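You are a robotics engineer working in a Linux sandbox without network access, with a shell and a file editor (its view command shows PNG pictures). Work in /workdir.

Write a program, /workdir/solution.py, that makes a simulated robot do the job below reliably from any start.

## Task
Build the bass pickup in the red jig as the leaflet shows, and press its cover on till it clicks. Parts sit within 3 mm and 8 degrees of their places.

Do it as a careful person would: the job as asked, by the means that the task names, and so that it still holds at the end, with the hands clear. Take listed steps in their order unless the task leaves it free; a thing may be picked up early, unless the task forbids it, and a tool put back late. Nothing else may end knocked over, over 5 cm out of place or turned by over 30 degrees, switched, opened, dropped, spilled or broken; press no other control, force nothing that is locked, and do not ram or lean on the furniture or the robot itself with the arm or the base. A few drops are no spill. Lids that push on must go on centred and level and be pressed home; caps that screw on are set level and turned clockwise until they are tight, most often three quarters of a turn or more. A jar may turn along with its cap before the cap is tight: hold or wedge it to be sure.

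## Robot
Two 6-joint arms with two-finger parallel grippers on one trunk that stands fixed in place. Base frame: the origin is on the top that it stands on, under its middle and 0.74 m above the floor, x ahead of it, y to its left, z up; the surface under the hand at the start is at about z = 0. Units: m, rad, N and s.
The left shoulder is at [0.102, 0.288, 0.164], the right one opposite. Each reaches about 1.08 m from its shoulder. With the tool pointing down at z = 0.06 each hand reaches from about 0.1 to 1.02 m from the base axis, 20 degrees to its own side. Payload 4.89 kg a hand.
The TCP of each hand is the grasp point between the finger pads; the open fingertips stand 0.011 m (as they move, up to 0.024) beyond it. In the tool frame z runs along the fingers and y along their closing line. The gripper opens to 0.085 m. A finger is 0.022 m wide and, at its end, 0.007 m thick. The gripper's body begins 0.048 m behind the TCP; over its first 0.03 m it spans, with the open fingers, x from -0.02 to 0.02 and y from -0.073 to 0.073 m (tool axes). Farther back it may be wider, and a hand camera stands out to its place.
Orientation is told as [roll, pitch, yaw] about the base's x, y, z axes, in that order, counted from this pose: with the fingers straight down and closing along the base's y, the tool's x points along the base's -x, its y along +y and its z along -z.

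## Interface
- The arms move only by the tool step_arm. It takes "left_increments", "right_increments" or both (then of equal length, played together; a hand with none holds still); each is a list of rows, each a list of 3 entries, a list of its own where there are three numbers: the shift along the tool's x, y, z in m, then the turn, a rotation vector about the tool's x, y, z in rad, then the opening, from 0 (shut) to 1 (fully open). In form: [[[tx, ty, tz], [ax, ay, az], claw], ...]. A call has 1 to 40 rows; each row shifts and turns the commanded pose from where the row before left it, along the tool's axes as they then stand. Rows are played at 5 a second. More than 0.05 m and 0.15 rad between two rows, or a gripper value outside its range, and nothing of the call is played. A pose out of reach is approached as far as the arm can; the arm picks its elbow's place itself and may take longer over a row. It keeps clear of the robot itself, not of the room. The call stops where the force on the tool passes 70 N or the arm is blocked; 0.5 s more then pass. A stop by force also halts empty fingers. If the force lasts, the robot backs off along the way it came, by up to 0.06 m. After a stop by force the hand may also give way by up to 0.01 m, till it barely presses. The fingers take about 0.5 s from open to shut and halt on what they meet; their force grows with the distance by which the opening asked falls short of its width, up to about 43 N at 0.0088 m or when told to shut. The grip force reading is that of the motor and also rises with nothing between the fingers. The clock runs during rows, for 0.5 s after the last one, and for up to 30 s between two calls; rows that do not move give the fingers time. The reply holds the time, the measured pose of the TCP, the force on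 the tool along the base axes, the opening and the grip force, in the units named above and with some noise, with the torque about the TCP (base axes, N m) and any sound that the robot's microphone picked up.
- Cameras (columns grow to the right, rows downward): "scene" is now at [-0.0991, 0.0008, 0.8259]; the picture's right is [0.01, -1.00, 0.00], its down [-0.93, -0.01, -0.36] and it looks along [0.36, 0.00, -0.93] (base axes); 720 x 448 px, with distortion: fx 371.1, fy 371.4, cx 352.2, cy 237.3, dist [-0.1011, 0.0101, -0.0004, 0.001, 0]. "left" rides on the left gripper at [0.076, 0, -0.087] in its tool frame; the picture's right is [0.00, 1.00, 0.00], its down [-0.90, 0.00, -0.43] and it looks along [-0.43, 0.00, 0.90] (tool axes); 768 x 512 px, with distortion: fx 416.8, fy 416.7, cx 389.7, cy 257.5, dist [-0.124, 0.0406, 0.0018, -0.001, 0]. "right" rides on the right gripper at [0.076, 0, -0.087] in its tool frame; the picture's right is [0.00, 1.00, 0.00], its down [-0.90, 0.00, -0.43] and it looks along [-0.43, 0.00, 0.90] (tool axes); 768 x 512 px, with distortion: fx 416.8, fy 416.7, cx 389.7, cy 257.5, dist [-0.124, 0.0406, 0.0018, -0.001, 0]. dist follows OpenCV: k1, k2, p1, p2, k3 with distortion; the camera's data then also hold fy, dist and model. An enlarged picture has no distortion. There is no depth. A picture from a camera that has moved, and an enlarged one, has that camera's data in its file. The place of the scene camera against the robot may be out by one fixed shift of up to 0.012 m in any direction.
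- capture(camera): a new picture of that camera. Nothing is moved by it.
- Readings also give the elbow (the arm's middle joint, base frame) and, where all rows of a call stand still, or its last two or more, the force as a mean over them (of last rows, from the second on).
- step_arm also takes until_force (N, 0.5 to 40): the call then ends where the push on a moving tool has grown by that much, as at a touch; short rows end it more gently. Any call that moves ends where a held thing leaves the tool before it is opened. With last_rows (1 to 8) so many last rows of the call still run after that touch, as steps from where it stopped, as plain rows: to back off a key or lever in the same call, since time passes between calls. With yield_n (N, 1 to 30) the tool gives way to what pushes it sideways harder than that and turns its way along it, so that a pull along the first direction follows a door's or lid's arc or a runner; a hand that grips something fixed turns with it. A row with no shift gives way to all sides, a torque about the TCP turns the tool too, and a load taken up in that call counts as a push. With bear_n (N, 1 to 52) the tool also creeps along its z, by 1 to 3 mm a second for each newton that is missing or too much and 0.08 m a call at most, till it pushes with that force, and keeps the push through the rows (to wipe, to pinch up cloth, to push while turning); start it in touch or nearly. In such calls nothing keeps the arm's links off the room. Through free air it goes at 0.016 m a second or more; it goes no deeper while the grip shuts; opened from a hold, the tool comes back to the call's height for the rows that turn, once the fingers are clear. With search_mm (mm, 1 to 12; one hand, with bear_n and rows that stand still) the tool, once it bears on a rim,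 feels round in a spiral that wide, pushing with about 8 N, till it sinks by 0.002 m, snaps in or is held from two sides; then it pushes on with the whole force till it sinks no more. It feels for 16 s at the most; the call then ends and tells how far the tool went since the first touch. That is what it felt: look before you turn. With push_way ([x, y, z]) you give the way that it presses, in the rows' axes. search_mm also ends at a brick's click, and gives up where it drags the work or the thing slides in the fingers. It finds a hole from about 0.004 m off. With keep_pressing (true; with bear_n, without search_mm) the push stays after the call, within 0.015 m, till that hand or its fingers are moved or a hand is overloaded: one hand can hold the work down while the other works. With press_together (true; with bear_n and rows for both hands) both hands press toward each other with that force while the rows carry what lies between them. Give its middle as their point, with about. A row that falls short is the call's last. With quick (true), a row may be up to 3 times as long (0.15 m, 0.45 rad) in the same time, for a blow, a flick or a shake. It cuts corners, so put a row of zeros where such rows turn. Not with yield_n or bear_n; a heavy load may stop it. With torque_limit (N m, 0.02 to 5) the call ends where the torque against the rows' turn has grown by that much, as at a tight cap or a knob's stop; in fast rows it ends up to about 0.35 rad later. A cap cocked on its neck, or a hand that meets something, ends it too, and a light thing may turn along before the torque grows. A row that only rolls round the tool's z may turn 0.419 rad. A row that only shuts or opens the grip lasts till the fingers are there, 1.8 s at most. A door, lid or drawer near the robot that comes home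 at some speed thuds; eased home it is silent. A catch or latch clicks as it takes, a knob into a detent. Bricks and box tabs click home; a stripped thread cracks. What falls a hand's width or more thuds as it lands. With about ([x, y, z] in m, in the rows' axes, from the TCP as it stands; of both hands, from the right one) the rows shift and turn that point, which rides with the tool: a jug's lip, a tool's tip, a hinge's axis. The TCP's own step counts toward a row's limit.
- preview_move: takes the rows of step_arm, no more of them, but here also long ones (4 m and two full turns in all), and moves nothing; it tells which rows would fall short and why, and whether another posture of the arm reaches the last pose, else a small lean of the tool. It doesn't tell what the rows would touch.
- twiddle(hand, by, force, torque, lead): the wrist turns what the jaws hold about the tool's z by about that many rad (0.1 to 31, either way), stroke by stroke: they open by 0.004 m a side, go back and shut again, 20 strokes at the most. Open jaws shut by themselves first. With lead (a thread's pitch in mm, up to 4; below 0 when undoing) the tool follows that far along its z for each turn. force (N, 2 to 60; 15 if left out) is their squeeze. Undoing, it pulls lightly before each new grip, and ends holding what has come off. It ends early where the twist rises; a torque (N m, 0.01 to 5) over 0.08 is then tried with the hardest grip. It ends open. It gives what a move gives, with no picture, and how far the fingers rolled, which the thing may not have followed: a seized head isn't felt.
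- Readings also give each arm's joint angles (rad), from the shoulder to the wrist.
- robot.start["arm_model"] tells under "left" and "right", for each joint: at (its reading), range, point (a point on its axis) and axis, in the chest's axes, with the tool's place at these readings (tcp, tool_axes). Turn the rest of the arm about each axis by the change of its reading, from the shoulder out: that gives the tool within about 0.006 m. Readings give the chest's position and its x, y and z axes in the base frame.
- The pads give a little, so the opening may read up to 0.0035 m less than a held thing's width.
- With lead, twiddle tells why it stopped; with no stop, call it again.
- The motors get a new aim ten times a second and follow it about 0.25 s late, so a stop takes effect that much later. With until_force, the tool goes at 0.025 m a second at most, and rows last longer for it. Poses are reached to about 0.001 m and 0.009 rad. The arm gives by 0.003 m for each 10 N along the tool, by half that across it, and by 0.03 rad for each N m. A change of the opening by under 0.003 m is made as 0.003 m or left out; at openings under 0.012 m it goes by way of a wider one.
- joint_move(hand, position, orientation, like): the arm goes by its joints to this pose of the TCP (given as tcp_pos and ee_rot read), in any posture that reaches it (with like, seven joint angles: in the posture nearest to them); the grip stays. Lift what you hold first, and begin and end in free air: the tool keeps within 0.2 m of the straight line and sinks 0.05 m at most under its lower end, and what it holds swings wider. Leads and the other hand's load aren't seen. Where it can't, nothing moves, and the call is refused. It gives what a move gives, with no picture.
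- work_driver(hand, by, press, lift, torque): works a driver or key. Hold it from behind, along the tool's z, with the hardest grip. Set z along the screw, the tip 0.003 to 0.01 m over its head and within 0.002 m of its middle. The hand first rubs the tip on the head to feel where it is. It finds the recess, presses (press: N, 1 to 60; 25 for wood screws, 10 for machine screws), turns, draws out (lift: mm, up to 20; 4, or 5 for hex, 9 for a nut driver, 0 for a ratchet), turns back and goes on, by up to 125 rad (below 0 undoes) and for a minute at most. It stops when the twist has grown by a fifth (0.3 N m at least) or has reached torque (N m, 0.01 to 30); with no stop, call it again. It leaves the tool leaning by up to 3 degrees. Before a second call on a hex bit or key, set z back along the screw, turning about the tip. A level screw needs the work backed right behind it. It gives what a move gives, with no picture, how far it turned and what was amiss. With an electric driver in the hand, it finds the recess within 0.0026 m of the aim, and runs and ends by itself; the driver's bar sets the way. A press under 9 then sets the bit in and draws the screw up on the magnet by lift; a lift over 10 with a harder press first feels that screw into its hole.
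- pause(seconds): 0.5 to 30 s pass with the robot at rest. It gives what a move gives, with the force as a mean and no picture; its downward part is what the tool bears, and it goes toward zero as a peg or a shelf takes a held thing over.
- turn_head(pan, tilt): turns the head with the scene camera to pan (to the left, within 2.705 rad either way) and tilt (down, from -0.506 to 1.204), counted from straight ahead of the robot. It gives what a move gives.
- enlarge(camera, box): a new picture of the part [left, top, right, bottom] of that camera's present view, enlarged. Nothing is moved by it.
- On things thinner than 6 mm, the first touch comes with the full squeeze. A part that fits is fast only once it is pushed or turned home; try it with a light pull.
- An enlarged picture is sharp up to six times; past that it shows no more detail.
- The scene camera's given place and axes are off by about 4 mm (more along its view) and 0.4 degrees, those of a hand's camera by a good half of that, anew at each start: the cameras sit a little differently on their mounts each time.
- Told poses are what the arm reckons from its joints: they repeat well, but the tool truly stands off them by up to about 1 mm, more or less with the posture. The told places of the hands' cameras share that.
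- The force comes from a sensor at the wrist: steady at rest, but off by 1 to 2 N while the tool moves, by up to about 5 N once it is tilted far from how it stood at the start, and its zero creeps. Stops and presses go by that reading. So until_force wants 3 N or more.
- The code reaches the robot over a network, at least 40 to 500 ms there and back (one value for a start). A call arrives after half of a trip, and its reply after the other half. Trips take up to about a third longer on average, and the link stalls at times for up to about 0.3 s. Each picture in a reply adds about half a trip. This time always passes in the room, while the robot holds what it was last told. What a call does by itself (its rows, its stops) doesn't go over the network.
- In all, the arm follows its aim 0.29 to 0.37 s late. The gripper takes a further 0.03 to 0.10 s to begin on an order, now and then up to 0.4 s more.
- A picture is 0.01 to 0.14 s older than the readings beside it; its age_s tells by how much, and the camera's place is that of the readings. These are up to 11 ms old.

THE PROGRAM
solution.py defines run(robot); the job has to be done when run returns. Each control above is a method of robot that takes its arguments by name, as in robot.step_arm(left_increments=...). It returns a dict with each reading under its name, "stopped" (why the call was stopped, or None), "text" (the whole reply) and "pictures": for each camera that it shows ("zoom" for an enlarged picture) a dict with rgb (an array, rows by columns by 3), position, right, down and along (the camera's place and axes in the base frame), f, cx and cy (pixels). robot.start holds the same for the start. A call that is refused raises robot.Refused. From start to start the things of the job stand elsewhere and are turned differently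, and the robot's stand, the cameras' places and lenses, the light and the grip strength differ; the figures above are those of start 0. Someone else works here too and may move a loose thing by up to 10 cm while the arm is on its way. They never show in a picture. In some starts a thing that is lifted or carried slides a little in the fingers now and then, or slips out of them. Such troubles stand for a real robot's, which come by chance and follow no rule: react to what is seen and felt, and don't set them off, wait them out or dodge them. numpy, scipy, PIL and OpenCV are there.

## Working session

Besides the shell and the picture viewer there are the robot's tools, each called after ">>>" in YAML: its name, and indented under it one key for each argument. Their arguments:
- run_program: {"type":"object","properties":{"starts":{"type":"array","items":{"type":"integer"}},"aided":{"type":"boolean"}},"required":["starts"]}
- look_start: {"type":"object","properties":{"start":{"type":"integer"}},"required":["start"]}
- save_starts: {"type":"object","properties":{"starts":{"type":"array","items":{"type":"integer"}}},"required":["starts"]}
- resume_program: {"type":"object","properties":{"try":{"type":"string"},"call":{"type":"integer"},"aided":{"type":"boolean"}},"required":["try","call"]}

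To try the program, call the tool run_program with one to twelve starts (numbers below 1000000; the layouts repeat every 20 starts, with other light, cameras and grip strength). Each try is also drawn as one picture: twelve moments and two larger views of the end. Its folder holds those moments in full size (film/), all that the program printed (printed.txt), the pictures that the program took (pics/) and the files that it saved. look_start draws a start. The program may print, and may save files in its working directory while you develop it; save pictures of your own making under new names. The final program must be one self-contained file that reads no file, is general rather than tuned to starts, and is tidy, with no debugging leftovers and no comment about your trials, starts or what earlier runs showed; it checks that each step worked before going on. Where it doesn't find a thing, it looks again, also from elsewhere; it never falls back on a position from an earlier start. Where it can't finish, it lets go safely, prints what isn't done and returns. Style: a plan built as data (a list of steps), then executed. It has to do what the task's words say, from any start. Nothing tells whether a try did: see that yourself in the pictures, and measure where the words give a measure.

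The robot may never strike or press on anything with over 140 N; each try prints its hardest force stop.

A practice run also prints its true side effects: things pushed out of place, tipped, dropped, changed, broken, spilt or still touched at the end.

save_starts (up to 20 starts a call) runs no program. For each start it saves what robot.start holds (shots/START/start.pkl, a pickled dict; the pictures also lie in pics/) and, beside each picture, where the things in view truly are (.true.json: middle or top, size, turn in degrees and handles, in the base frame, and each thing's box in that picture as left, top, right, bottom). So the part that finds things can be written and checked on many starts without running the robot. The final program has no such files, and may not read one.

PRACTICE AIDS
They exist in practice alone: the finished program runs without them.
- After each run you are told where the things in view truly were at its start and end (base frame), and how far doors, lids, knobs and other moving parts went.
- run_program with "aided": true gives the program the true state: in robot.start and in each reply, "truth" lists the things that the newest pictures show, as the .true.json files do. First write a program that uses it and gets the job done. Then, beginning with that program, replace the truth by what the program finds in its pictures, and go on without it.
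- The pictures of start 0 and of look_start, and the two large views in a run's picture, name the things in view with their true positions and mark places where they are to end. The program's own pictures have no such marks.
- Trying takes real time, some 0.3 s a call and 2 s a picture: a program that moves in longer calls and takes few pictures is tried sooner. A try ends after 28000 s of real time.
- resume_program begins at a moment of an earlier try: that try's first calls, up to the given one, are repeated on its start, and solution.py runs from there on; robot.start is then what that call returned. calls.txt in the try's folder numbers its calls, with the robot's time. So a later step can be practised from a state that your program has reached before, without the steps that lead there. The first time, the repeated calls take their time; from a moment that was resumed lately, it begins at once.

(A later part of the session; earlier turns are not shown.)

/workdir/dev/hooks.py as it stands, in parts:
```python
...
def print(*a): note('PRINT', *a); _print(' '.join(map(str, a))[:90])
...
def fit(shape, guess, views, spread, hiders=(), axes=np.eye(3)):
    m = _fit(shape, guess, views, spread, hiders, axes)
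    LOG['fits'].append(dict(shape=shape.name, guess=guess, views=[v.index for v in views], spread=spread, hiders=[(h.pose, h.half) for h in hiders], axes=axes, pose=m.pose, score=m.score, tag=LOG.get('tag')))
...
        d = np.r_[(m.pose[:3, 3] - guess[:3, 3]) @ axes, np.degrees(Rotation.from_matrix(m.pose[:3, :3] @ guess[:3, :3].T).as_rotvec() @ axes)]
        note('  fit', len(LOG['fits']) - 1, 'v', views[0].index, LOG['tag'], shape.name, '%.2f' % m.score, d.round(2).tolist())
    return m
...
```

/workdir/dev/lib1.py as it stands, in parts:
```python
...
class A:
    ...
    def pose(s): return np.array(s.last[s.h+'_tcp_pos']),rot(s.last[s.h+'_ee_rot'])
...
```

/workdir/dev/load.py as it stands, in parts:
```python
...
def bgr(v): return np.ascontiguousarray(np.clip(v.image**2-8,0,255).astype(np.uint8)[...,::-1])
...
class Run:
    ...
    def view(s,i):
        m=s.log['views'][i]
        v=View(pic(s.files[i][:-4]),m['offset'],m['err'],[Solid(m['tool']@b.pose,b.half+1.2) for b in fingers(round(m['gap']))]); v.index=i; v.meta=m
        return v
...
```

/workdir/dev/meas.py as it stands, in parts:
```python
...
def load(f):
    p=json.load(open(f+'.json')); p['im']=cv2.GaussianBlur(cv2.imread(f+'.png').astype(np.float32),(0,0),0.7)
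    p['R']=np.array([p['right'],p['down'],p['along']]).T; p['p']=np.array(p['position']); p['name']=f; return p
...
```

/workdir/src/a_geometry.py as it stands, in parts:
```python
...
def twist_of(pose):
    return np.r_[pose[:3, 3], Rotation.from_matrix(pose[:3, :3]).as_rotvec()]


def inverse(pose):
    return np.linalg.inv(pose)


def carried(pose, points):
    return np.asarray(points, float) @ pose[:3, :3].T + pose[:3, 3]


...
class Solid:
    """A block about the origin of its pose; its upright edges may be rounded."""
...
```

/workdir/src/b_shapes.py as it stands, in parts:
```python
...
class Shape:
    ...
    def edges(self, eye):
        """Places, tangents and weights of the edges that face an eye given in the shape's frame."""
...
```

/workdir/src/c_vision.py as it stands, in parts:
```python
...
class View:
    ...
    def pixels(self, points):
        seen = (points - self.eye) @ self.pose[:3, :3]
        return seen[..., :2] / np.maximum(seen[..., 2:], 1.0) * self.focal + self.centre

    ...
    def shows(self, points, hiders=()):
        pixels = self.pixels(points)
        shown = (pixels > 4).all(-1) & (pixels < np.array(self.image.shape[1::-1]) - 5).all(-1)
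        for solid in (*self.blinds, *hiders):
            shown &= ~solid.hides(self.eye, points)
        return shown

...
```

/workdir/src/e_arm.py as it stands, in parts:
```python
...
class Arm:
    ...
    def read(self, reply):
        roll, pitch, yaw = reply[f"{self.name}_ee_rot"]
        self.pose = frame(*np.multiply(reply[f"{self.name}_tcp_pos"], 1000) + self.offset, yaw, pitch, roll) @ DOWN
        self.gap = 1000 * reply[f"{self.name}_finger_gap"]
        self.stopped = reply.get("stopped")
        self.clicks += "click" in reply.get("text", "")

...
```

```bash
cd /workdir; cat dev/hooks.py dev/build.py dev/show.py dev/load.py dev/t_plan.py dev/notes.sh
```

```text
# ---- development hooks
import pickle, time as _time, traceback as _tb
LOG = dict(views=[], fits=[], notes=[], calls=[])
def six(p): return np.round(np.r_[p[:3, 3], np.degrees(Rotation.from_matrix(p[:3, :3]).as_euler('ZYX'))], 2).tolist()
class _Counting:
    def __init__(s, robot): s.r = robot; s.n = 0; s.start = robot.start; s.Refused = robot.Refused; s.t = 0; LOG['robot'] = s
    def __getattr__(s, name):
        def call(**kw):
            s.n += 1; out = getattr(s.r, name)(**kw); s.t = out.get('time_s', s.t)
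            if name == 'step_arm':
                side = 'left' if 'left_increments' in kw else 'right'
                extra = [l for l in out['text'].split('\n') if not l.startswith(('left', 'right', 'time_s', 'chest', 'head'))]
                LOG['calls'].append((s.n, {k: v for k, v in kw.items() if 'incr' not in k}, {k: v for k, v in out.items() if k != 'pictures'}))
                if len(kw) > 1 or extra or out['stopped']:
                    note('  call', {k: v for k, v in kw.items() if 'incr' not in k}, 'z', out[side + '_tcp_pos'][2], 'F', out[side + '_wrist_force'], 'M', out[side + '_moment'], 'gap', out[side + '_finger_gap'], extra)
            return out
        return call
def note(*a):
    r = LOG.get('robot'); LOG['notes'].append(f"{r.n:4d} {r.t:6.1f} " + ' '.join(str(x) for x in a))
_print = print
def print(*a): note('PRINT', *a); _print(' '.join(map(str, a))[:90])
_photo = Arm.photograph
def _photograph(self, points):
    v = _photo(self, points); v.index = len(LOG['views'])
    LOG['views'].append(dict(n=self.robot.n, arm=self.name, offset=self.offset.copy(), err=self.lens_error.copy(), tool=self.pose.copy(), gap=self.gap, told=v.told, tag=LOG.get('tag')))
    return v
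Arm.photograph = _photograph
_fit = fit
def fit(shape, guess, views, spread, hiders=(), axes=np.eye(3)):
    m = _fit(shape, guess, views, spread, hiders, axes)
    LOG['fits'].append(dict(shape=shape.name, guess=guess, views=[v.index for v in views], spread=spread, hiders=[(h.pose, h.half) for h in hiders], axes=axes, pose=m.pose, score=m.score, tag=LOG.get('tag')))
    if LOG.get('tag') in ('refit_load', 'follow_jig', 'line_up', 'is_in_seat', 'check_jig'):
        d = np.r_[(m.pose[:3, 3] - guess[:3, 3]) @ axes, np.degrees(Rotation.from_matrix(m.pose[:3, :3] @ guess[:3, :3].T).as_rotvec() @ axes)]
        note('  fit', len(LOG['fits']) - 1, 'v', views[0].index, LOG['tag'], shape.name, '%.2f' % m.score, d.round(2).tolist())
    return m
def _wrap(cls, name, say=None):
    f = getattr(cls, name, None)
    if f is None: return
    def g(*a, **k):
        old = LOG.get('tag'); LOG['tag'] = name
        try:
            out = f(*a, **k)
        except Setback as e:
            note(name, 'SETBACK', e); raise
        finally: LOG['tag'] = old
        if say: note(name, say(out, *a, **k))
        return out
    setattr(cls, name, g)
def _parts(b): return ' | '.join(f"{p.shape.name[:4]} {np.round(p.pose[:3, 3]).astype(int).tolist()} t{np.degrees(tilt_of(p.pose)):.0f} {p.score:.2f}" for p in b.loose())
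def _g(g, part): return None if g is None else f"{g.arm.name} w{g.width} open{g.opening} tilt{np.degrees(tilt_of(part.pose @ g.hold)):.0f} hold{six(g.hold)[:3]}"
for _n in ('refit_load', 'follow_jig', 'check_jig', 'line_up', 'find_jig', 'find_leaflet', 'insert', 'confirm', 'fetch', 'recover'): _wrap(Scout, _n); _wrap(Builder, _n)
_wrap(Scout, 'is_in_seat', lambda o, *a: o)
_wrap(Scout, 'calibrate', lambda o, s, a: f"{a.name} {(twist_of(a.lens_error) * [1, 1, 1, 1e3, 1e3, 1e3]).round(2)} {a.offset.round(2)} jig {six(s.bench.jig)}")
_wrap(Builder, 'prepare', lambda o, s, *a: _parts(s.bench))
_wrap(Scout, 'search', lambda o, s, c, *a: f"{c.round()} {a} v{len(LOG['views']) - 1}")
_wrap(Scout, 'inspect', lambda o, s, p, *a: f"{p.shape.name} {six(p.pose)} {p.score:.2f} {p in s.bench.parts}")
_wrap(Builder, 'approach', lambda o, s, p, g: f"{o} v{len(LOG['views']) - 1} {p.shape.name} {six(p.pose)} {p.score:.2f} {_g(g, p)}")
_wrap(Builder, 'take', lambda o, s, p, g: f"gap {g.arm.gap:.1f}")
_wrap(Builder, 'set_down', lambda o, s, arm, goal: six(goal))
_wrap(Builder, 'height_felt', lambda o, s, *a: round(o, 2))
def _save_state(b, name):
    idx = {id(p): i for i, p in enumerate(b.bench.parts)}
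    st = dict(n=LOG['robot'].n, jig=b.bench.jig, board=b.bench.board, leaflet=b.bench.leaflet, parts=[(p.shape.name, p.pose, p.score, p.seated, p.failures) for p in b.bench.parts],
              fitted=[(s.title, idx[id(p)]) for s, p in b.fitted.items()], working=b.pilot.working and b.pilot.working.name,
              arms=[(a.offset, a.lens_error, a.aim, a.width, {k: a.optics[k] for k in ('f', 'cx', 'cy', 'dist') if k in a.optics}) for a in b.pilot.arms])
    LOG.setdefault('states', {})[name] = pickle.dumps(st)
_carry_out = Builder.carry_out
def _co(s, step):
    _save_state(s, step.title); note('==== STEP', step.title); return _carry_out(s, step)
Builder.carry_out = _co
def save_log():
    LOG.pop('robot', None); pickle.dump(LOG, open('log.pkl', 'wb')); open('notes.txt', 'w').write('\n'.join(LOG['notes']) + '\n')
_run = run
def run(robot):
    robot = _Counting(robot)
    try: _run(robot)
    except Exception: _print(_tb.format_exc()[-300:]); note(_tb.format_exc())
    finally: save_log()
import glob,sys
src=''.join(open(f).read() for f in sorted(glob.glob('/workdir/src/*.py')))
for extra in sys.argv[1:]: src+='\n\n'+open('/workdir/dev/'+extra+'.py').read()
open('/workdir/solution.py','w').write(src); compile(src,'solution.py','exec'); print(len(src.splitlines()),'lines')
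# show.py run_dir item...   item = fNN (fit with overlay) or vNN (bare view); cropped to the thing for fits
exec(open('/workdir/dev/load.py').read())
r=Run(sys.argv[1]); ims=[]; S=int(os.environ.get('S',500))
for a in sys.argv[2:]:
    if a[0]=='v': im=bgr(r.view(int(a[1:])))
    else:
        f=r.log['fits'][int(a[1:])]; v=r.view(f['views'][0]); sh=SHN[f['shape']]
        im=bgr(v); im=np.clip((im/255.)**0.7*255,0,255).astype(np.uint8)
        P=v.pixels(carried(f['pose'],sh.rims[:,:3])); lo,hi=P.min(0)-15,P.max(0)+15; c=(lo+hi)/2; k=min(S/(hi-lo)[0],S*2/3/(hi-lo)[1])
        if a[0]=='f':
            im=cv2.warpAffine(im,np.array([[k,0,S/2-k*c[0]],[0,k,S/3-k*c[1]]]),(S,int(S*2/3)),flags=cv2.INTER_CUBIC)
            Q,_,w=sh.edges(carried(inverse(f['pose']),v.eye)); Q=carried(f['pose'],Q[w>0]); H=[Solid(p,h) for p,h in f['hiders']]
            for u in (v.pixels(Q[v.shows(Q,H)])-c)*k+(S/2,S/3): cv2.circle(im,(int(u[0]*16),int(u[1]*16)),14,(0,255,0),-1,16,4)
    im=cv2.resize(im,(S,int(S*2/3)),interpolation=cv2.INTER_AREA); cv2.putText(im,a,(4,14),0,0.5,(0,255,255),1); ims.append(im)
n=int(os.environ.get('N',2))
while len(ims)%n: ims.append(ims[0]*0)
cv2.imwrite('/workdir/dev/m.png',np.vstack([np.hstack(ims[i:i+n]) for i in range(0,len(ims),n)]))
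import glob,json,os,pickle,sys,time
for _f in sorted(glob.glob('/workdir/src/*.py')): exec(compile(open(_f).read(),_f,'exec'))
sys.path.insert(0,'/workdir/dev'); from mont import mont
np.set_printoptions(precision=2,suppress=True,linewidth=200)
def pic(f):
    p=json.load(open(f+'.json')); p['rgb']=cv2.imread(f+'.png')[...,::-1]; return p
def view_of(f,err=np.eye(4),gap=85.2,off=np.zeros(3)):
    v=View(pic(f),off,err,[]); T=v.told@inverse(LENS); v.blinds=[Solid(T@s.pose,s.half+2) for s in fingers(gap)]; v.name=f; return v
def six(p): return np.r_[p[:3,3],np.degrees(Rotation.from_matrix(p[:3,:3]).as_euler('ZYX'))]
def bgr(v): return np.ascontiguousarray(np.clip(v.image**2-8,0,255).astype(np.uint8)[...,::-1])
def overlay(v,shape,pose,im=None,col=(0,255,0),hiders=(),r=18):
    im=bgr(v) if im is None else im
    P,_,w=shape.edges(carried(inverse(pose),v.eye)); P=carried(pose,P[w>0])
    for u in v.pixels(P[v.shows(P,hiders)]): cv2.circle(im,(int(u[0]*16),int(u[1]*16)),r,col,-1,16,4)
    return im
LAY=json.load(open('/workdir/dev/layouts.json'))
SH={'brass baseplate':PLATE,'maple spacer':SPACER,'alnico bar':BAR,'wound coil':COIL,'pole piece':POLE,'pickup cover':COVER}
SHN={s.name:s for s in (JIG,LEAFLET,PLATE_PINS,*SH.values())}
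class Run:
    def __init__(s,d):
        s.d=d; s.log=pickle.load(open(d+'/log.pkl','rb')); s.start=int(d.split('start')[-1])
        s.files=sorted(glob.glob(d+'/pics/*_zoom.png'),key=lambda f:int(os.path.basename(f).split('_')[0])); s.c={}
        s.files=s.files[len(s.files)-len(s.log['views']):]
    def view(s,i):
        m=s.log['views'][i]
        v=View(pic(s.files[i][:-4]),m['offset'],m['err'],[Solid(m['tool']@b.pose,b.half+1.2) for b in fingers(round(m['gap']))]); v.index=i; v.meta=m
        return v
    def truth(s): return [(SH[t['name']],np.array(t['centre'])*1e3,t) for t in LAY[str(s.start%20)] if t['name'] in SH]
SURVEYS=sorted(glob.glob('/workdir/runs/01[234]_start*'))
exec(open('dev/load.py').read())
from multiprocessing import Pool
import types
def fake(b):
    p=Pilot.__new__(Pilot); p.bench=b; p.working=None
    p.arms=[types.SimpleNamespace(name=n,side=s,pose=frame(400,520*s,320)@DOWN) for n,s in (('left',1),('right',-1))]
    return p
def job(d):
    cv2.setNumThreads(1); r=Run(d); b=Bench(r.log['jig'],r.log['jig'],r.log['leaflet']); pilot=fake(b); sc=Scout(pilot); pl=Planner(pilot)
    cache=d+'/parts.pkl'
    if not os.path.exists(cache):
        for c,i in r.log['cells']: sc.scan(r.view(i),c,95,list(STOCK))
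        pickle.dump([(p.shape.name,p.pose,p.score) for p in b.parts],open(cache,'wb'))
    b.parts=[Part(SHN[n],p,s) for n,p,s in pickle.load(open(cache,'rb'))]
    plate=b.jig@frame(z=7-RECESS+1.25); o=d[-2:]+':'; t0=time.time()
    seats=[(PLATE,plate)]+[(SPACER,plate@frame(x,0,4.25,np.pi/2)) for x in (-40,40)]+[(BAR,plate@frame(z=4.25))]+[(COIL,plate@frame(0,y,13.25)) for y in (12,-12)]+[(POLE,plate@frame(x,y,12.25)) for y in (12,-12) for x in POLE_XS]+[(COVER,plate@frame(z=12.25))]
    for sh,seat in seats:
        if not b.loose(sh): o+=' [no %s]'%sh.name[:4]; b.parts.append(Part(sh,seat,1,True)); continue
        part=min(b.loose(sh),key=lambda p:(not is_level(p),-p.score))
        for k in range(4):
            g=pl.grasp(part,alike(sh,seat),HANDLING[sh].drop) if is_level(part) else None; tag=''
            if g is None: g=pl.staging_grasp(part); tag='S'
            if g is None: o+=f' [FAIL {sh.name} {six(part.pose).round()}]'; break
            T=part.pose@g.hold; h=pl.release_height(g.arm,part,g.goal@g.hold,g.width,HANDLING[sh].drop)
            tl=np.degrees(tilt_of(T)); off=np.linalg.norm(carried(g.hold,(0,0,finger_reach(g.width)))[:2])
            if tag or tl>2 or off>2 or g.opening-g.width<8 or d[-2:]=='21': o+=f' {sh.name[:4]}{tag}({g.arm.name[0]} w{g.width:.0f}+{g.opening-g.width:.0f} t{tl:.0f} o{off:.0f} h{h})'
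            part.pose=b.rests(sh,g.goal)[0] if tag else g.goal
            if not tag: break
        part.pose=seat; part.seated=True
    return o+' %.0fs'%(time.time()-t0)
if __name__=='__main__':
    with Pool(2) as p: print('\n'.join(p.map(job,[d for d in SURVEYS if len(sys.argv)<2 or d[-2:] in sys.argv[1:]],1)))
#!/bin/bash
# notes.sh run_dir [grep pattern to keep]
sed -E 's/\["stopped in row ([0-9]+) \([a-z ]+\): the force on the tool changed.*/STOP\1/; s/ M \[[^]]*\]//; s/ F \[[^,]*, [^,]*, ([^]]*)\]/ Fz \1/; s/\{.until_force.: ([0-9]+)\}/uf\1/; s/ \[\]$//; s/([0-9]\.[0-9]{2})[0-9]{5,}/\1/; s/, /,/g' $1/notes.txt | cut -c1-${W:-170}
```

```bash
cd /workdir; export OMP_NUM_THREADS=1 OPENBLAS_NUM_THREADS=1; grep -h "refit_load pole" runs/016_start{1,10}/notes.txt | cut -c1-140 | head -70; S=600 N=3 python3 dev/show.py runs/016_start1 f814 f815 f816 v112 && cp dev/m.png dev/m1.png; S=600 N=3 python3 dev/show.py runs/016_start10 f468 f469 f470 v79 f526 v88
```

```text
 378  672.8   fit 555 v 75 refit_load pole piece 0.65 [-0.31, 0.23, -0.17, 0.02, 0.15, -0.0]
 378  672.8   fit 556 v 75 refit_load pole piece 0.69 [0.04, 0.29, -0.7, 0.02, 0.2, -0.0]
 378  672.8   fit 557 v 75 refit_load pole piece 0.69 [-0.37, 0.34, -0.05, 0.04, 0.66, -0.0]
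 406  721.4   fit 564 v 80 refit_load pole piece 0.65 [-0.76, 0.28, -0.29, 0.06, 0.13, 0.01]
 406  721.4   fit 565 v 80 refit_load pole piece 0.65 [-0.11, 0.25, -1.44, 0.05, 0.13, 0.01]
 406  721.4   fit 566 v 80 refit_load pole piece 0.64 [-1.07, 0.23, -0.01, 0.04, 0.5, 0.01]
 431  763.5   fit 575 v 85 refit_load pole piece 0.37 [-0.1, 0.12, -0.0, 0.04, -0.15, 0.0]
 431  763.5   fit 576 v 85 refit_load pole piece 0.40 [-0.07, 0.16, -0.14, 0.05, -1.21, 0.0]
 431  763.5   fit 577 v 85 refit_load pole piece 0.41 [-0.2, 0.16, 0.03, 0.04, -1.11, 0.0]
 456  808.8   fit 588 v 90 refit_load pole piece 0.70 [0.7, 0.08, 0.21, -0.02, 0.22, -0.0]
 456  808.8   fit 589 v 90 refit_load pole piece 0.71 [0.2, 0.06, 2.77, 0.05, 5.4, 0.01]
 456  808.8   fit 590 v 90 refit_load pole piece 0.71 [1.9, 0.09, 0.0, 0.04, 4.37, 0.0]
 523  982.0   fit 802 v 107 refit_load pole piece 0.67 [0.23, 0.21, 0.06, 0.14, 0.21, -0.0]
 523  982.0   fit 803 v 107 refit_load pole piece 0.69 [-0.01, 0.24, 0.46, 0.16, 0.74, -0.0]
 523  982.0   fit 804 v 107 refit_load pole piece 0.70 [0.28, 0.26, 0.02, 0.17, 0.5, -0.0]
 548 1026.8   fit 814 v 112 refit_load pole piece 0.48 [1.11, 0.14, 0.46, 0.04, -0.33, 0.0]
 548 1026.8   fit 815 v 112 refit_load pole piece 0.52 [0.09, 0.15, 2.28, 0.03, 0.05, -0.0]
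 548 1026.8   fit 816 v 112 refit_load pole piece 0.59 [3.45, 0.03, -0.01, 0.04, 10.52, -0.01]
 591 1089.1   fit 818 v 113 refit_load pole piece 0.24 [0.15, 0.06, 0.06, 0.03, -0.1, -0.01]
 591 1089.1   fit 819 v 113 refit_load pole piece 0.42 [-0.2, 0.15, -2.23, 0.08, -10.79, 0.0]
 591 1089.1   fit 820 v 113 refit_load pole piece 0.46 [-1.73, 0.14, 0.03, 0.05, -10.73, 0.0]
 658 1258.1   fit 960 v 126 refit_load pole piece 0.47 [-0.29, 0.14, -0.1, 0.03, -0.06, 0.0]
 658 1258.1   fit 961 v 126 refit_load pole piece 0.47 [-0.06, 0.16, -0.58, 0.02, -1.04, 0.0]
 658 1258.1   fit 962 v 126 refit_load pole piece 0.48 [-0.46, 0.16, -0.01, 0.02, -0.58, 0.0]
 683 1302.5   fit 972 v 131 refit_load pole piece 0.44 [-0.65, 0.07, -0.24, 0.02, 0.18, -0.0]
 683 1302.5   fit 973 v 131 refit_load pole piece 0.47 [-0.1, 0.09, -1.23, 0.03, -0.2, 0.0]
 683 1302.5   fit 974 v 131 refit_load pole piece 0.47 [-1.08, 0.14, 0.02, 0.04, -0.21, 0.0]
 711 1350.8   fit 985 v 136 refit_load pole piece 0.44 [-0.69, 0.1, -0.26, 0.03, 0.0, 0.0]
 711 1350.8   fit 986 v 136 refit_load pole piece 0.45 [-0.06, 0.05, -1.58, -0.01, -1.04, -0.0]
 711 1350.8   fit 987 v 136 refit_load pole piece 0.44 [-1.12, 0.08, -0.02, 0.0, -0.13, -0.0]
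 290  567.6   fit 411 v 59 refit_load pole piece 0.37 [-0.4, 0.16, -0.14, 0.06, -0.0, 0.0]
 290  567.6   fit 412 v 59 refit_load pole piece 0.42 [-0.07, 0.05, -2.52, 0.01, 3.91, -0.0]
 290  567.6   fit 413 v 59 refit_load pole piece 0.39 [-0.68, 0.18, -0.0, 0.05, -0.93, 0.0]
 324  627.4   fit 425 v 64 refit_load pole piece 0.55 [-0.25, 0.24, -0.06, 0.05, -0.2, 0.0]
 324  627.4   fit 426 v 64 refit_load pole piece 0.55 [-0.08, 0.23, -0.46, 0.04, -0.94, 0.0]
 324  627.4   fit 427 v 64 refit_load pole piece 0.57 [-0.39, 0.24, 0.02, 0.05, -0.88, 0.0]
 349  674.5   fit 442 v 69 refit_load pole piece 0.83 [0.56, 0.34, 0.22, 0.11, -0.02, 0.0]
 349  674.5   fit 443 v 69 refit_load pole piece 0.82 [0.1, 0.34, 1.0, 0.1, 0.35, -0.0]
 349  674.5   fit 444 v 69 refit_load pole piece 0.82 [0.7, 0.33, 0.04, 0.11, 0.01, 0.0]
 374  719.3   fit 454 v 74 refit_load pole piece 0.81 [-0.14, 0.25, -0.0, 0.18, -0.07, 0.0]
 374  719.3   fit 455 v 74 refit_load pole piece 0.81 [-0.12, 0.25, -0.04, 0.18, -0.16, 0.0]
 374  719.3   fit 456 v 74 refit_load pole piece 0.81 [-0.17, 0.25, 0.04, 0.18, -0.14, 0.0]
 399  766.3   fit 468 v 79 refit_load pole piece 0.39 [0.27, 0.14, 0.13, 0.04, -0.15, 0.01]
 399  766.3   fit 469 v 79 refit_load pole piece 0.49 [0.21, 0.16, 3.28, -0.02, 9.91, -0.0]
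 399  766.3   fit 470 v 79 refit_load pole piece 0.52 [2.23, 0.21, 0.01, 0.01, 8.26, 0.0]
 442  835.0   fit 472 v 80 refit_load pole piece 0.41 [-0.33, 0.2, -0.15, 0.09, 0.06, 0.0]
 442  835.0   fit 473 v 80 refit_load pole piece 0.49 [-0.17, 0.07, -3.07, 0.03, -8.76, 0.01]
 442  835.0   fit 474 v 80 refit_load pole piece 0.50 [-2.1, 0.13, -0.01, 0.05, -8.24, 0.01]
 480  905.7   fit 526 v 88 refit_load pole piece 0.38 [-0.03, 0.17, 0.02, 0.05, -0.04, 0.0]
 480  905.7   fit 527 v 88 refit_load pole piece 0.40 [-0.06, 0.21, 0.08, 0.06, -0.72, 0.0]
 480  905.7   fit 528 v 88 refit_load pole piece 0.41 [-0.12, 0.23, 0.02, 0.05, -1.07, 0.0]
 505  953.0   fit 538 v 93 refit_load pole piece 0.68 [-0.28, 0.27, -0.06, 0.04, -0.14, 0.0]
 505  953.0   fit 539 v 93 refit_load pole piece 0.67 [-0.11, 0.27, -0.38, 0.03, -0.57, 0.0]
 505  953.0   fit 540 v 93 refit_load pole piece 0.68 [-0.37, 0.27, 0.02, 0.04, -0.39, 0.0]
 530 1000.1   fit 551 v 98 refit_load pole piece 0.51 [0.29, 0.21, 0.14, 0.01, -0.28, 0.0]
 530 1000.1   fit 552 v 98 refit_load pole piece 0.51 [0.15, 0.08, 2.7, -0.0, 6.56, -0.0]
 530 1000.1   fit 553 v 98 refit_load pole piece 0.53 [1.8, 0.12, 0.01, 0.03, 5.27, 0.0]
 555 1046.1   fit 564 v 103 refit_load pole piece 0.64 [-0.07, 0.29, -0.06, 0.05, 0.02, -0.0]
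 555 1046.1   fit 565 v 103 refit_load pole piece 0.63 [0.04, 0.28, -0.22, 0.05, -0.01, -0.0]
 555 1046.1   fit 566 v 103 refit_load pole piece 0.64 [-0.09, 0.29, -0.01, 0.05, 0.17, -0.0]
```

View /workdir/dev/m1.png

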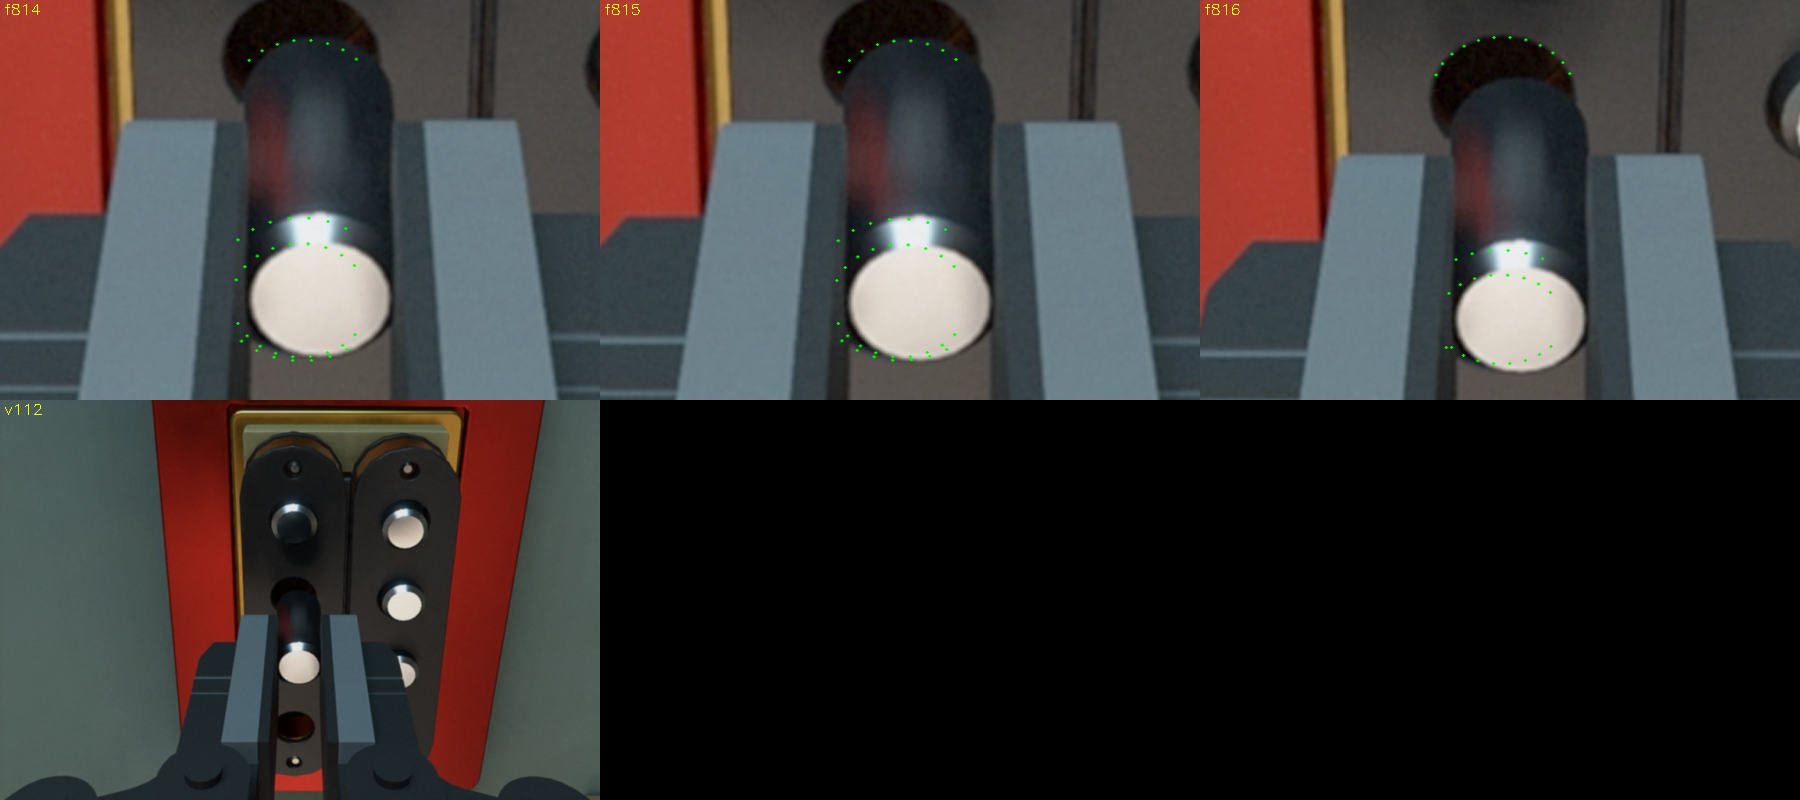

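View /workdir/dev/m.png

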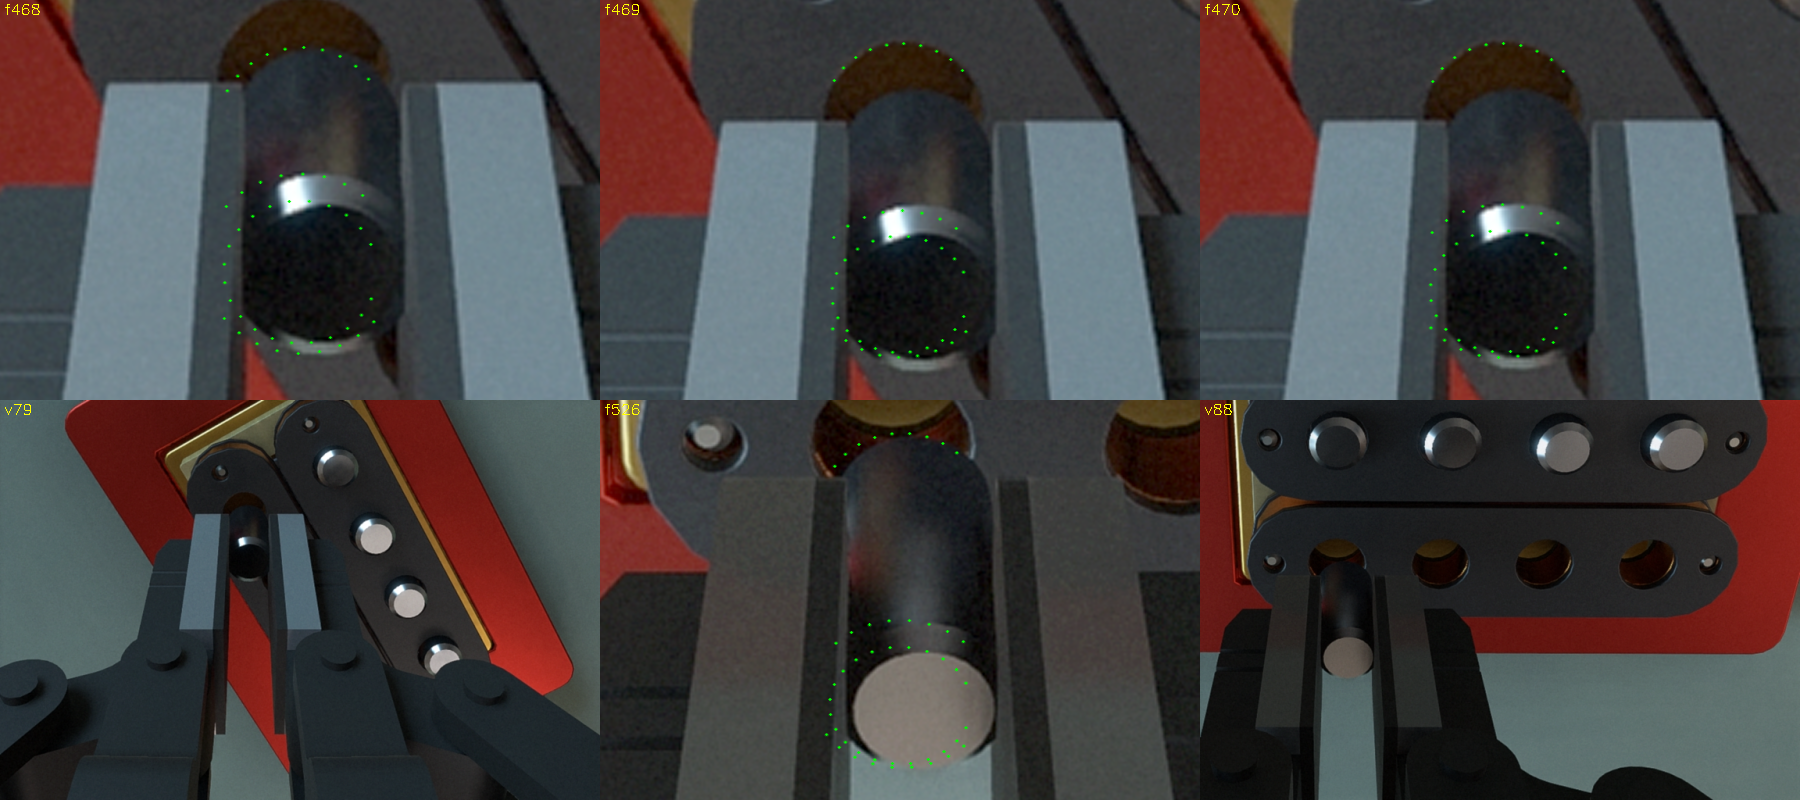

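```bash
cd /workdir; export OMP_NUM_THREADS=1 OPENBLAS_NUM_THREADS=1; cat > dev/t_held.py <<'E'
exec(open('/workdir/dev/load.py').read())
from multiprocessing import Pool
def job(d):
    r=Run(d); out=[]; seen=set()
    for i,f in enumerate(r.log['fits']):
        if f['tag']=='refit_load' and f['views'][0] not in seen:
            seen.add(f['views'][0]); v=r.view(f['views'][0]); v.blinds=[Solid(b.pose,b.half-1.2) for b in v.blinds]
            m=fit(SHN[f['shape']],f['guess'],[v],(0.4,0.7,0.3,0.004,0.01,0.004),axes=f['axes'])
            dd=np.r_[(m.pose[:3,3]-f['guess'][:3,3])@f['axes']]
            out.append(f"{v.meta['arm'][0]} {f['shape'][:4]} y{dd[1]:.2f} x{dd[0]:.1f} s{m.score:.2f}")
    errs={m['arm']:(twist_of(m['err'])*[1,1,1,1e3,1e3,1e3]).round(2).tolist() for m in r.log['views']}
    return d+' '+str(errs)+'\n'+' | '.join(out)
if __name__=='__main__':
    with Pool(2) as p: print('\n'.join(p.map(job,sys.argv[1:],1)))
E
python3 dev/t_held.py runs/016_start{0,1,3,9,10}
```

```text
runs/016_start0 {'right': [-0.2, -0.37, 0.88, -0.57, 1.72, -0.15], 'left': [1.82, 1.74, 2.66, 2.35, -0.37, 0.61]}
l base y0.22 x-0.1 s0.44 | l spac y-0.67 x0.3 s0.73 | l spac y-0.67 x-0.6 s0.76 | l alni y0.28 x-0.4 s0.77 | r coil y-0.60 x-0.3 s0.87 | r coil y-0.57 x-0.3 s0.79 | r coil y-0.68 x-0.1 s0.86 | r pole y0.41 x-0.2 s0.75 | r pole y-0.80 x-0.2 s0.82 | r pole y0.28 x-0.4 s0.77 | r pole y-0.99 x-0.2 s0.76 | r pole y-0.03 x-0.5 s0.80 | r pole y-0.71 x-0.3 s0.80 | r pole y1.20 x-0.5 s0.80 | r pole y-0.21 x-1.3 s0.63 | r pole y-1.12 x0.6 s0.75 | r pole y-1.04 x-0.4 s0.82 | l cove y-0.39 x-0.1 s0.82
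runs/016_start1 {'right': [0.55, 0.1, 4.43, 0.55, -1.03, -0.08], 'left': [1.37, 0.68, -2.16, 1.05, 0.93, 0.17]}
l base y0.27 x-0.1 s0.74 | r base y0.34 x0.8 s0.70 | l spac y0.20 x-0.9 s0.71 | l spac y0.39 x-0.0 s0.73 | l alni y0.08 x-0.2 s0.74 | r coil y-1.25 x0.2 s0.91 | r coil y0.99 x0.3 s0.85 | r pole y0.62 x-0.2 s0.77 | r pole y0.83 x-0.7 s0.68 | r pole y1.35 x-0.1 s0.71 | r pole y0.40 x0.7 s0.62 | r pole y0.51 x0.2 s0.74 | r pole y1.15 x1.3 s0.76 | r pole y1.37 x0.2 s0.45 | r pole y1.28 x-0.3 s0.76 | r pole y1.21 x-0.7 s0.76 | r pole y1.49 x-0.8 s0.71 | l cove y0.02 x0.4 s0.82
runs/016_start3 {'right': [0.81, -0.24, 1.71, 0.22, -0.16, 0.33], 'left': [-1.78, 1.08, 0.3, 0.14, 1.76, -0.39]}
l base y0.76 x-0.5 s0.82 | l base y0.44 x0.2 s0.76 | r base y0.66 x-0.4 s0.78 | l spac y-0.12 x0.1 s0.77 | l spac y0.10 x-0.1 s0.75 | l alni y0.18 x-0.1 s0.74 | r coil y0.74 x0.1 s0.89 | r coil y1.27 x0.4 s0.85 | r pole y-0.39 x0.2 s0.83 | r pole y0.76 x-0.1 s0.77 | r pole y0.68 x0.0 s0.82 | r pole y1.23 x0.3 s0.67 | r pole y1.29 x-0.5 s0.72 | r pole y1.14 x0.1 s0.80 | r pole y0.48 x-1.6 s0.74 | r pole y0.78 x0.4 s0.73 | r pole y0.83 x-1.2 s0.76 | r pole y0.82 x-0.3 s0.70 | l cove y0.52 x0.0 s0.81
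runs/016_start9 {'right': [-0.44, 0.1, -2.94, -1.35, 0.41, 0.21], 'left': [-0.04, 1.61, -4.12, -1.63, 1.3, -0.31]}
l base y-0.01 x-0.5 s0.77 | l spac y-0.33 x-0.1 s0.77 | l spac y-0.23 x0.1 s0.79 | l alni y0.90 x0.2 s0.84 | l coil y-0.06 x-0.2 s0.86 | r coil y0.52 x0.3 s0.85 | r pole y-0.45 x0.1 s0.72 | r pole y0.68 x0.2 s0.79 | r pole y0.03 x0.1 s0.81 | r pole y-0.32 x-0.1 s0.73 | r pole y-0.82 x0.0 s0.76 | r pole y-0.37 x-0.2 s0.76 | r pole y0.12 x0.4 s0.80 | r pole y-0.18 x0.3 s0.70 | l cove y-0.09 x0.3 s0.81
runs/016_start10 {'right': [-0.25, 1.11, -0.43, 0.67, -1.77, 0.47], 'left': [-0.41, -0.24, 6.5, -1.9, -1.81, 1.0]}
l base y-0.25 x-0.1 s0.79 | r base y0.25 x-0.1 s0.75 | l spac y0.88 x-0.2 s0.80 | l spac y0.84 x-0.2 s0.78 | l alni y-0.27 x-0.2 s0.82 | r coil y0.32 x0.1 s0.87 | r coil y0.26 x0.7 s0.83 | r pole y1.39 x-0.4 s0.79 | r pole y1.02 x-0.3 s0.75 | r pole y0.47 x0.5 s0.75 | r pole y0.46 x-0.1 s0.68 | r pole y1.09 x0.2 s0.56 | r pole y1.14 x-0.4 s0.50 | r pole y1.37 x-0.2 s0.72 | r pole y0.75 x-0.3 s0.75 | r pole y0.95 x0.3 s0.53 | r pole y0.78 x-0.0 s0.75 | l cove y0.27 x-0.2 s0.80
```

```bash
cd /workdir; export OMP_NUM_THREADS=1 OPENBLAS_NUM_THREADS=1; cat > dev/t_held2.py <<'E'
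exec(open('/workdir/dev/load.py').read())
from multiprocessing import Pool
def job(d):
    r=Run(d); out=[]; seen=set(); ims=[]
    for i,f in enumerate(r.log['fits']):
        if f['tag']=='refit_load' and f['views'][0] not in seen:
            seen.add(f['views'][0]); v=r.view(f['views'][0]); sh=SHN[f['shape']]; ax=f['axes']
            ms=[fit(sh,f['guess'],[v],(a,0.8,b,0.004,t,0.004),axes=ax) for a,b,t in ((0.4,0.3,0.01),(0.4,2.5,0.08),(2.5,0.3,0.08))]
            D=lambda m: np.r_[(m.pose[:3,3]-f['guess'][:3,3])@ax, np.degrees(Rotation.from_matrix(m.pose[:3,:3]@f['guess'][:3,:3].T).as_rotvec()@ax)[1]].round(1).tolist()
            if ms[0].score<0.68 or max(m.score for m in ms)>ms[0].score+0.04:
                out.append(f"  v{v.index} {f['shape'][:4]} "+' '.join(f"{m.score:.2f}{D(m)}" for m in ms))
                im=bgr(v); im=np.clip((im/255.)**0.7*255,0,255).astype(np.uint8); S=450
                P=v.pixels(carried(ms[0].pose,sh.rims[:,:3])); lo,hi=P.min(0)-25,P.max(0)+25; c=(lo+hi)/2; k=min(S/(hi-lo)[0],S*2/3/(hi-lo)[1])
                im=cv2.warpAffine(im,np.array([[k,0,S/2-k*c[0]],[0,k,S/3-k*c[1]]]),(S,int(S*2/3)),flags=cv2.INTER_CUBIC)
                Q,_,w=sh.edges(carried(inverse(ms[0].pose),v.eye)); Q=carried(ms[0].pose,Q[w>0])
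                for u in (v.pixels(Q[v.shows(Q)])-c)*k+(S/2,S/3): cv2.circle(im,(int(u[0]*16),int(u[1]*16)),14,(0,255,0),-1,16,4)
                cv2.putText(im,f"{r.start} v{v.index}",(4,14),0,0.5,(0,255,255),1); ims.append(im)
    return d+'\n'+'\n'.join(out),ims
if __name__=='__main__':
    with Pool(2) as p: res=p.map(job,sys.argv[1:],1)
    print('\n'.join(t for t,_ in res)); ims=sum((i for _,i in res),[])[:16]
    while len(ims)%4: ims.append(ims[0]*0)
    cv2.imwrite('/workdir/dev/m.png',np.vstack([np.hstack(ims[i:i+4]) for i in range(0,len(ims),4)]))
E
python3 dev/t_held2.py runs/016_start{0,1,3,9,10}
```

```text
runs/016_start0
  v28 base 0.44[-0.1, 0.2, -0.0, 0.2] 0.77[0.2, 0.2, -0.2, 6.6] 0.78[0.2, 0.2, -0.0, 6.3]
  v33 spac 0.82[0.3, -0.7, -0.3, -0.8] 0.91[0.0, -0.7, 0.1, -3.5] 0.91[0.1, -0.7, -0.0, -3.2]
runs/016_start1
  v113 pole 0.44[0.3, 1.4, 0.1, -0.2] 0.60[-0.0, 1.4, -1.4, -5.9] 0.75[-1.9, 1.3, 0.1, -10.8]
runs/016_start3

runs/016_start9

runs/016_start10
  v79 pole 0.59[0.2, 1.1, 0.1, -0.0] 0.48[0.3, 0.9, 2.7, 8.4] 0.53[2.2, 0.9, -0.0, 8.7]
  v80 pole 0.52[-0.4, 1.2, -0.2, 0.1] 0.59[-0.2, 0.9, -3.6, -8.7] 0.67[-2.4, 1.0, 0.0, -8.1]
  v98 pole 0.62[0.3, 0.9, 0.1, -0.1] 0.55[0.2, 0.6, 2.4, 6.6] 0.60[1.8, 0.8, -0.0, 5.9]
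```

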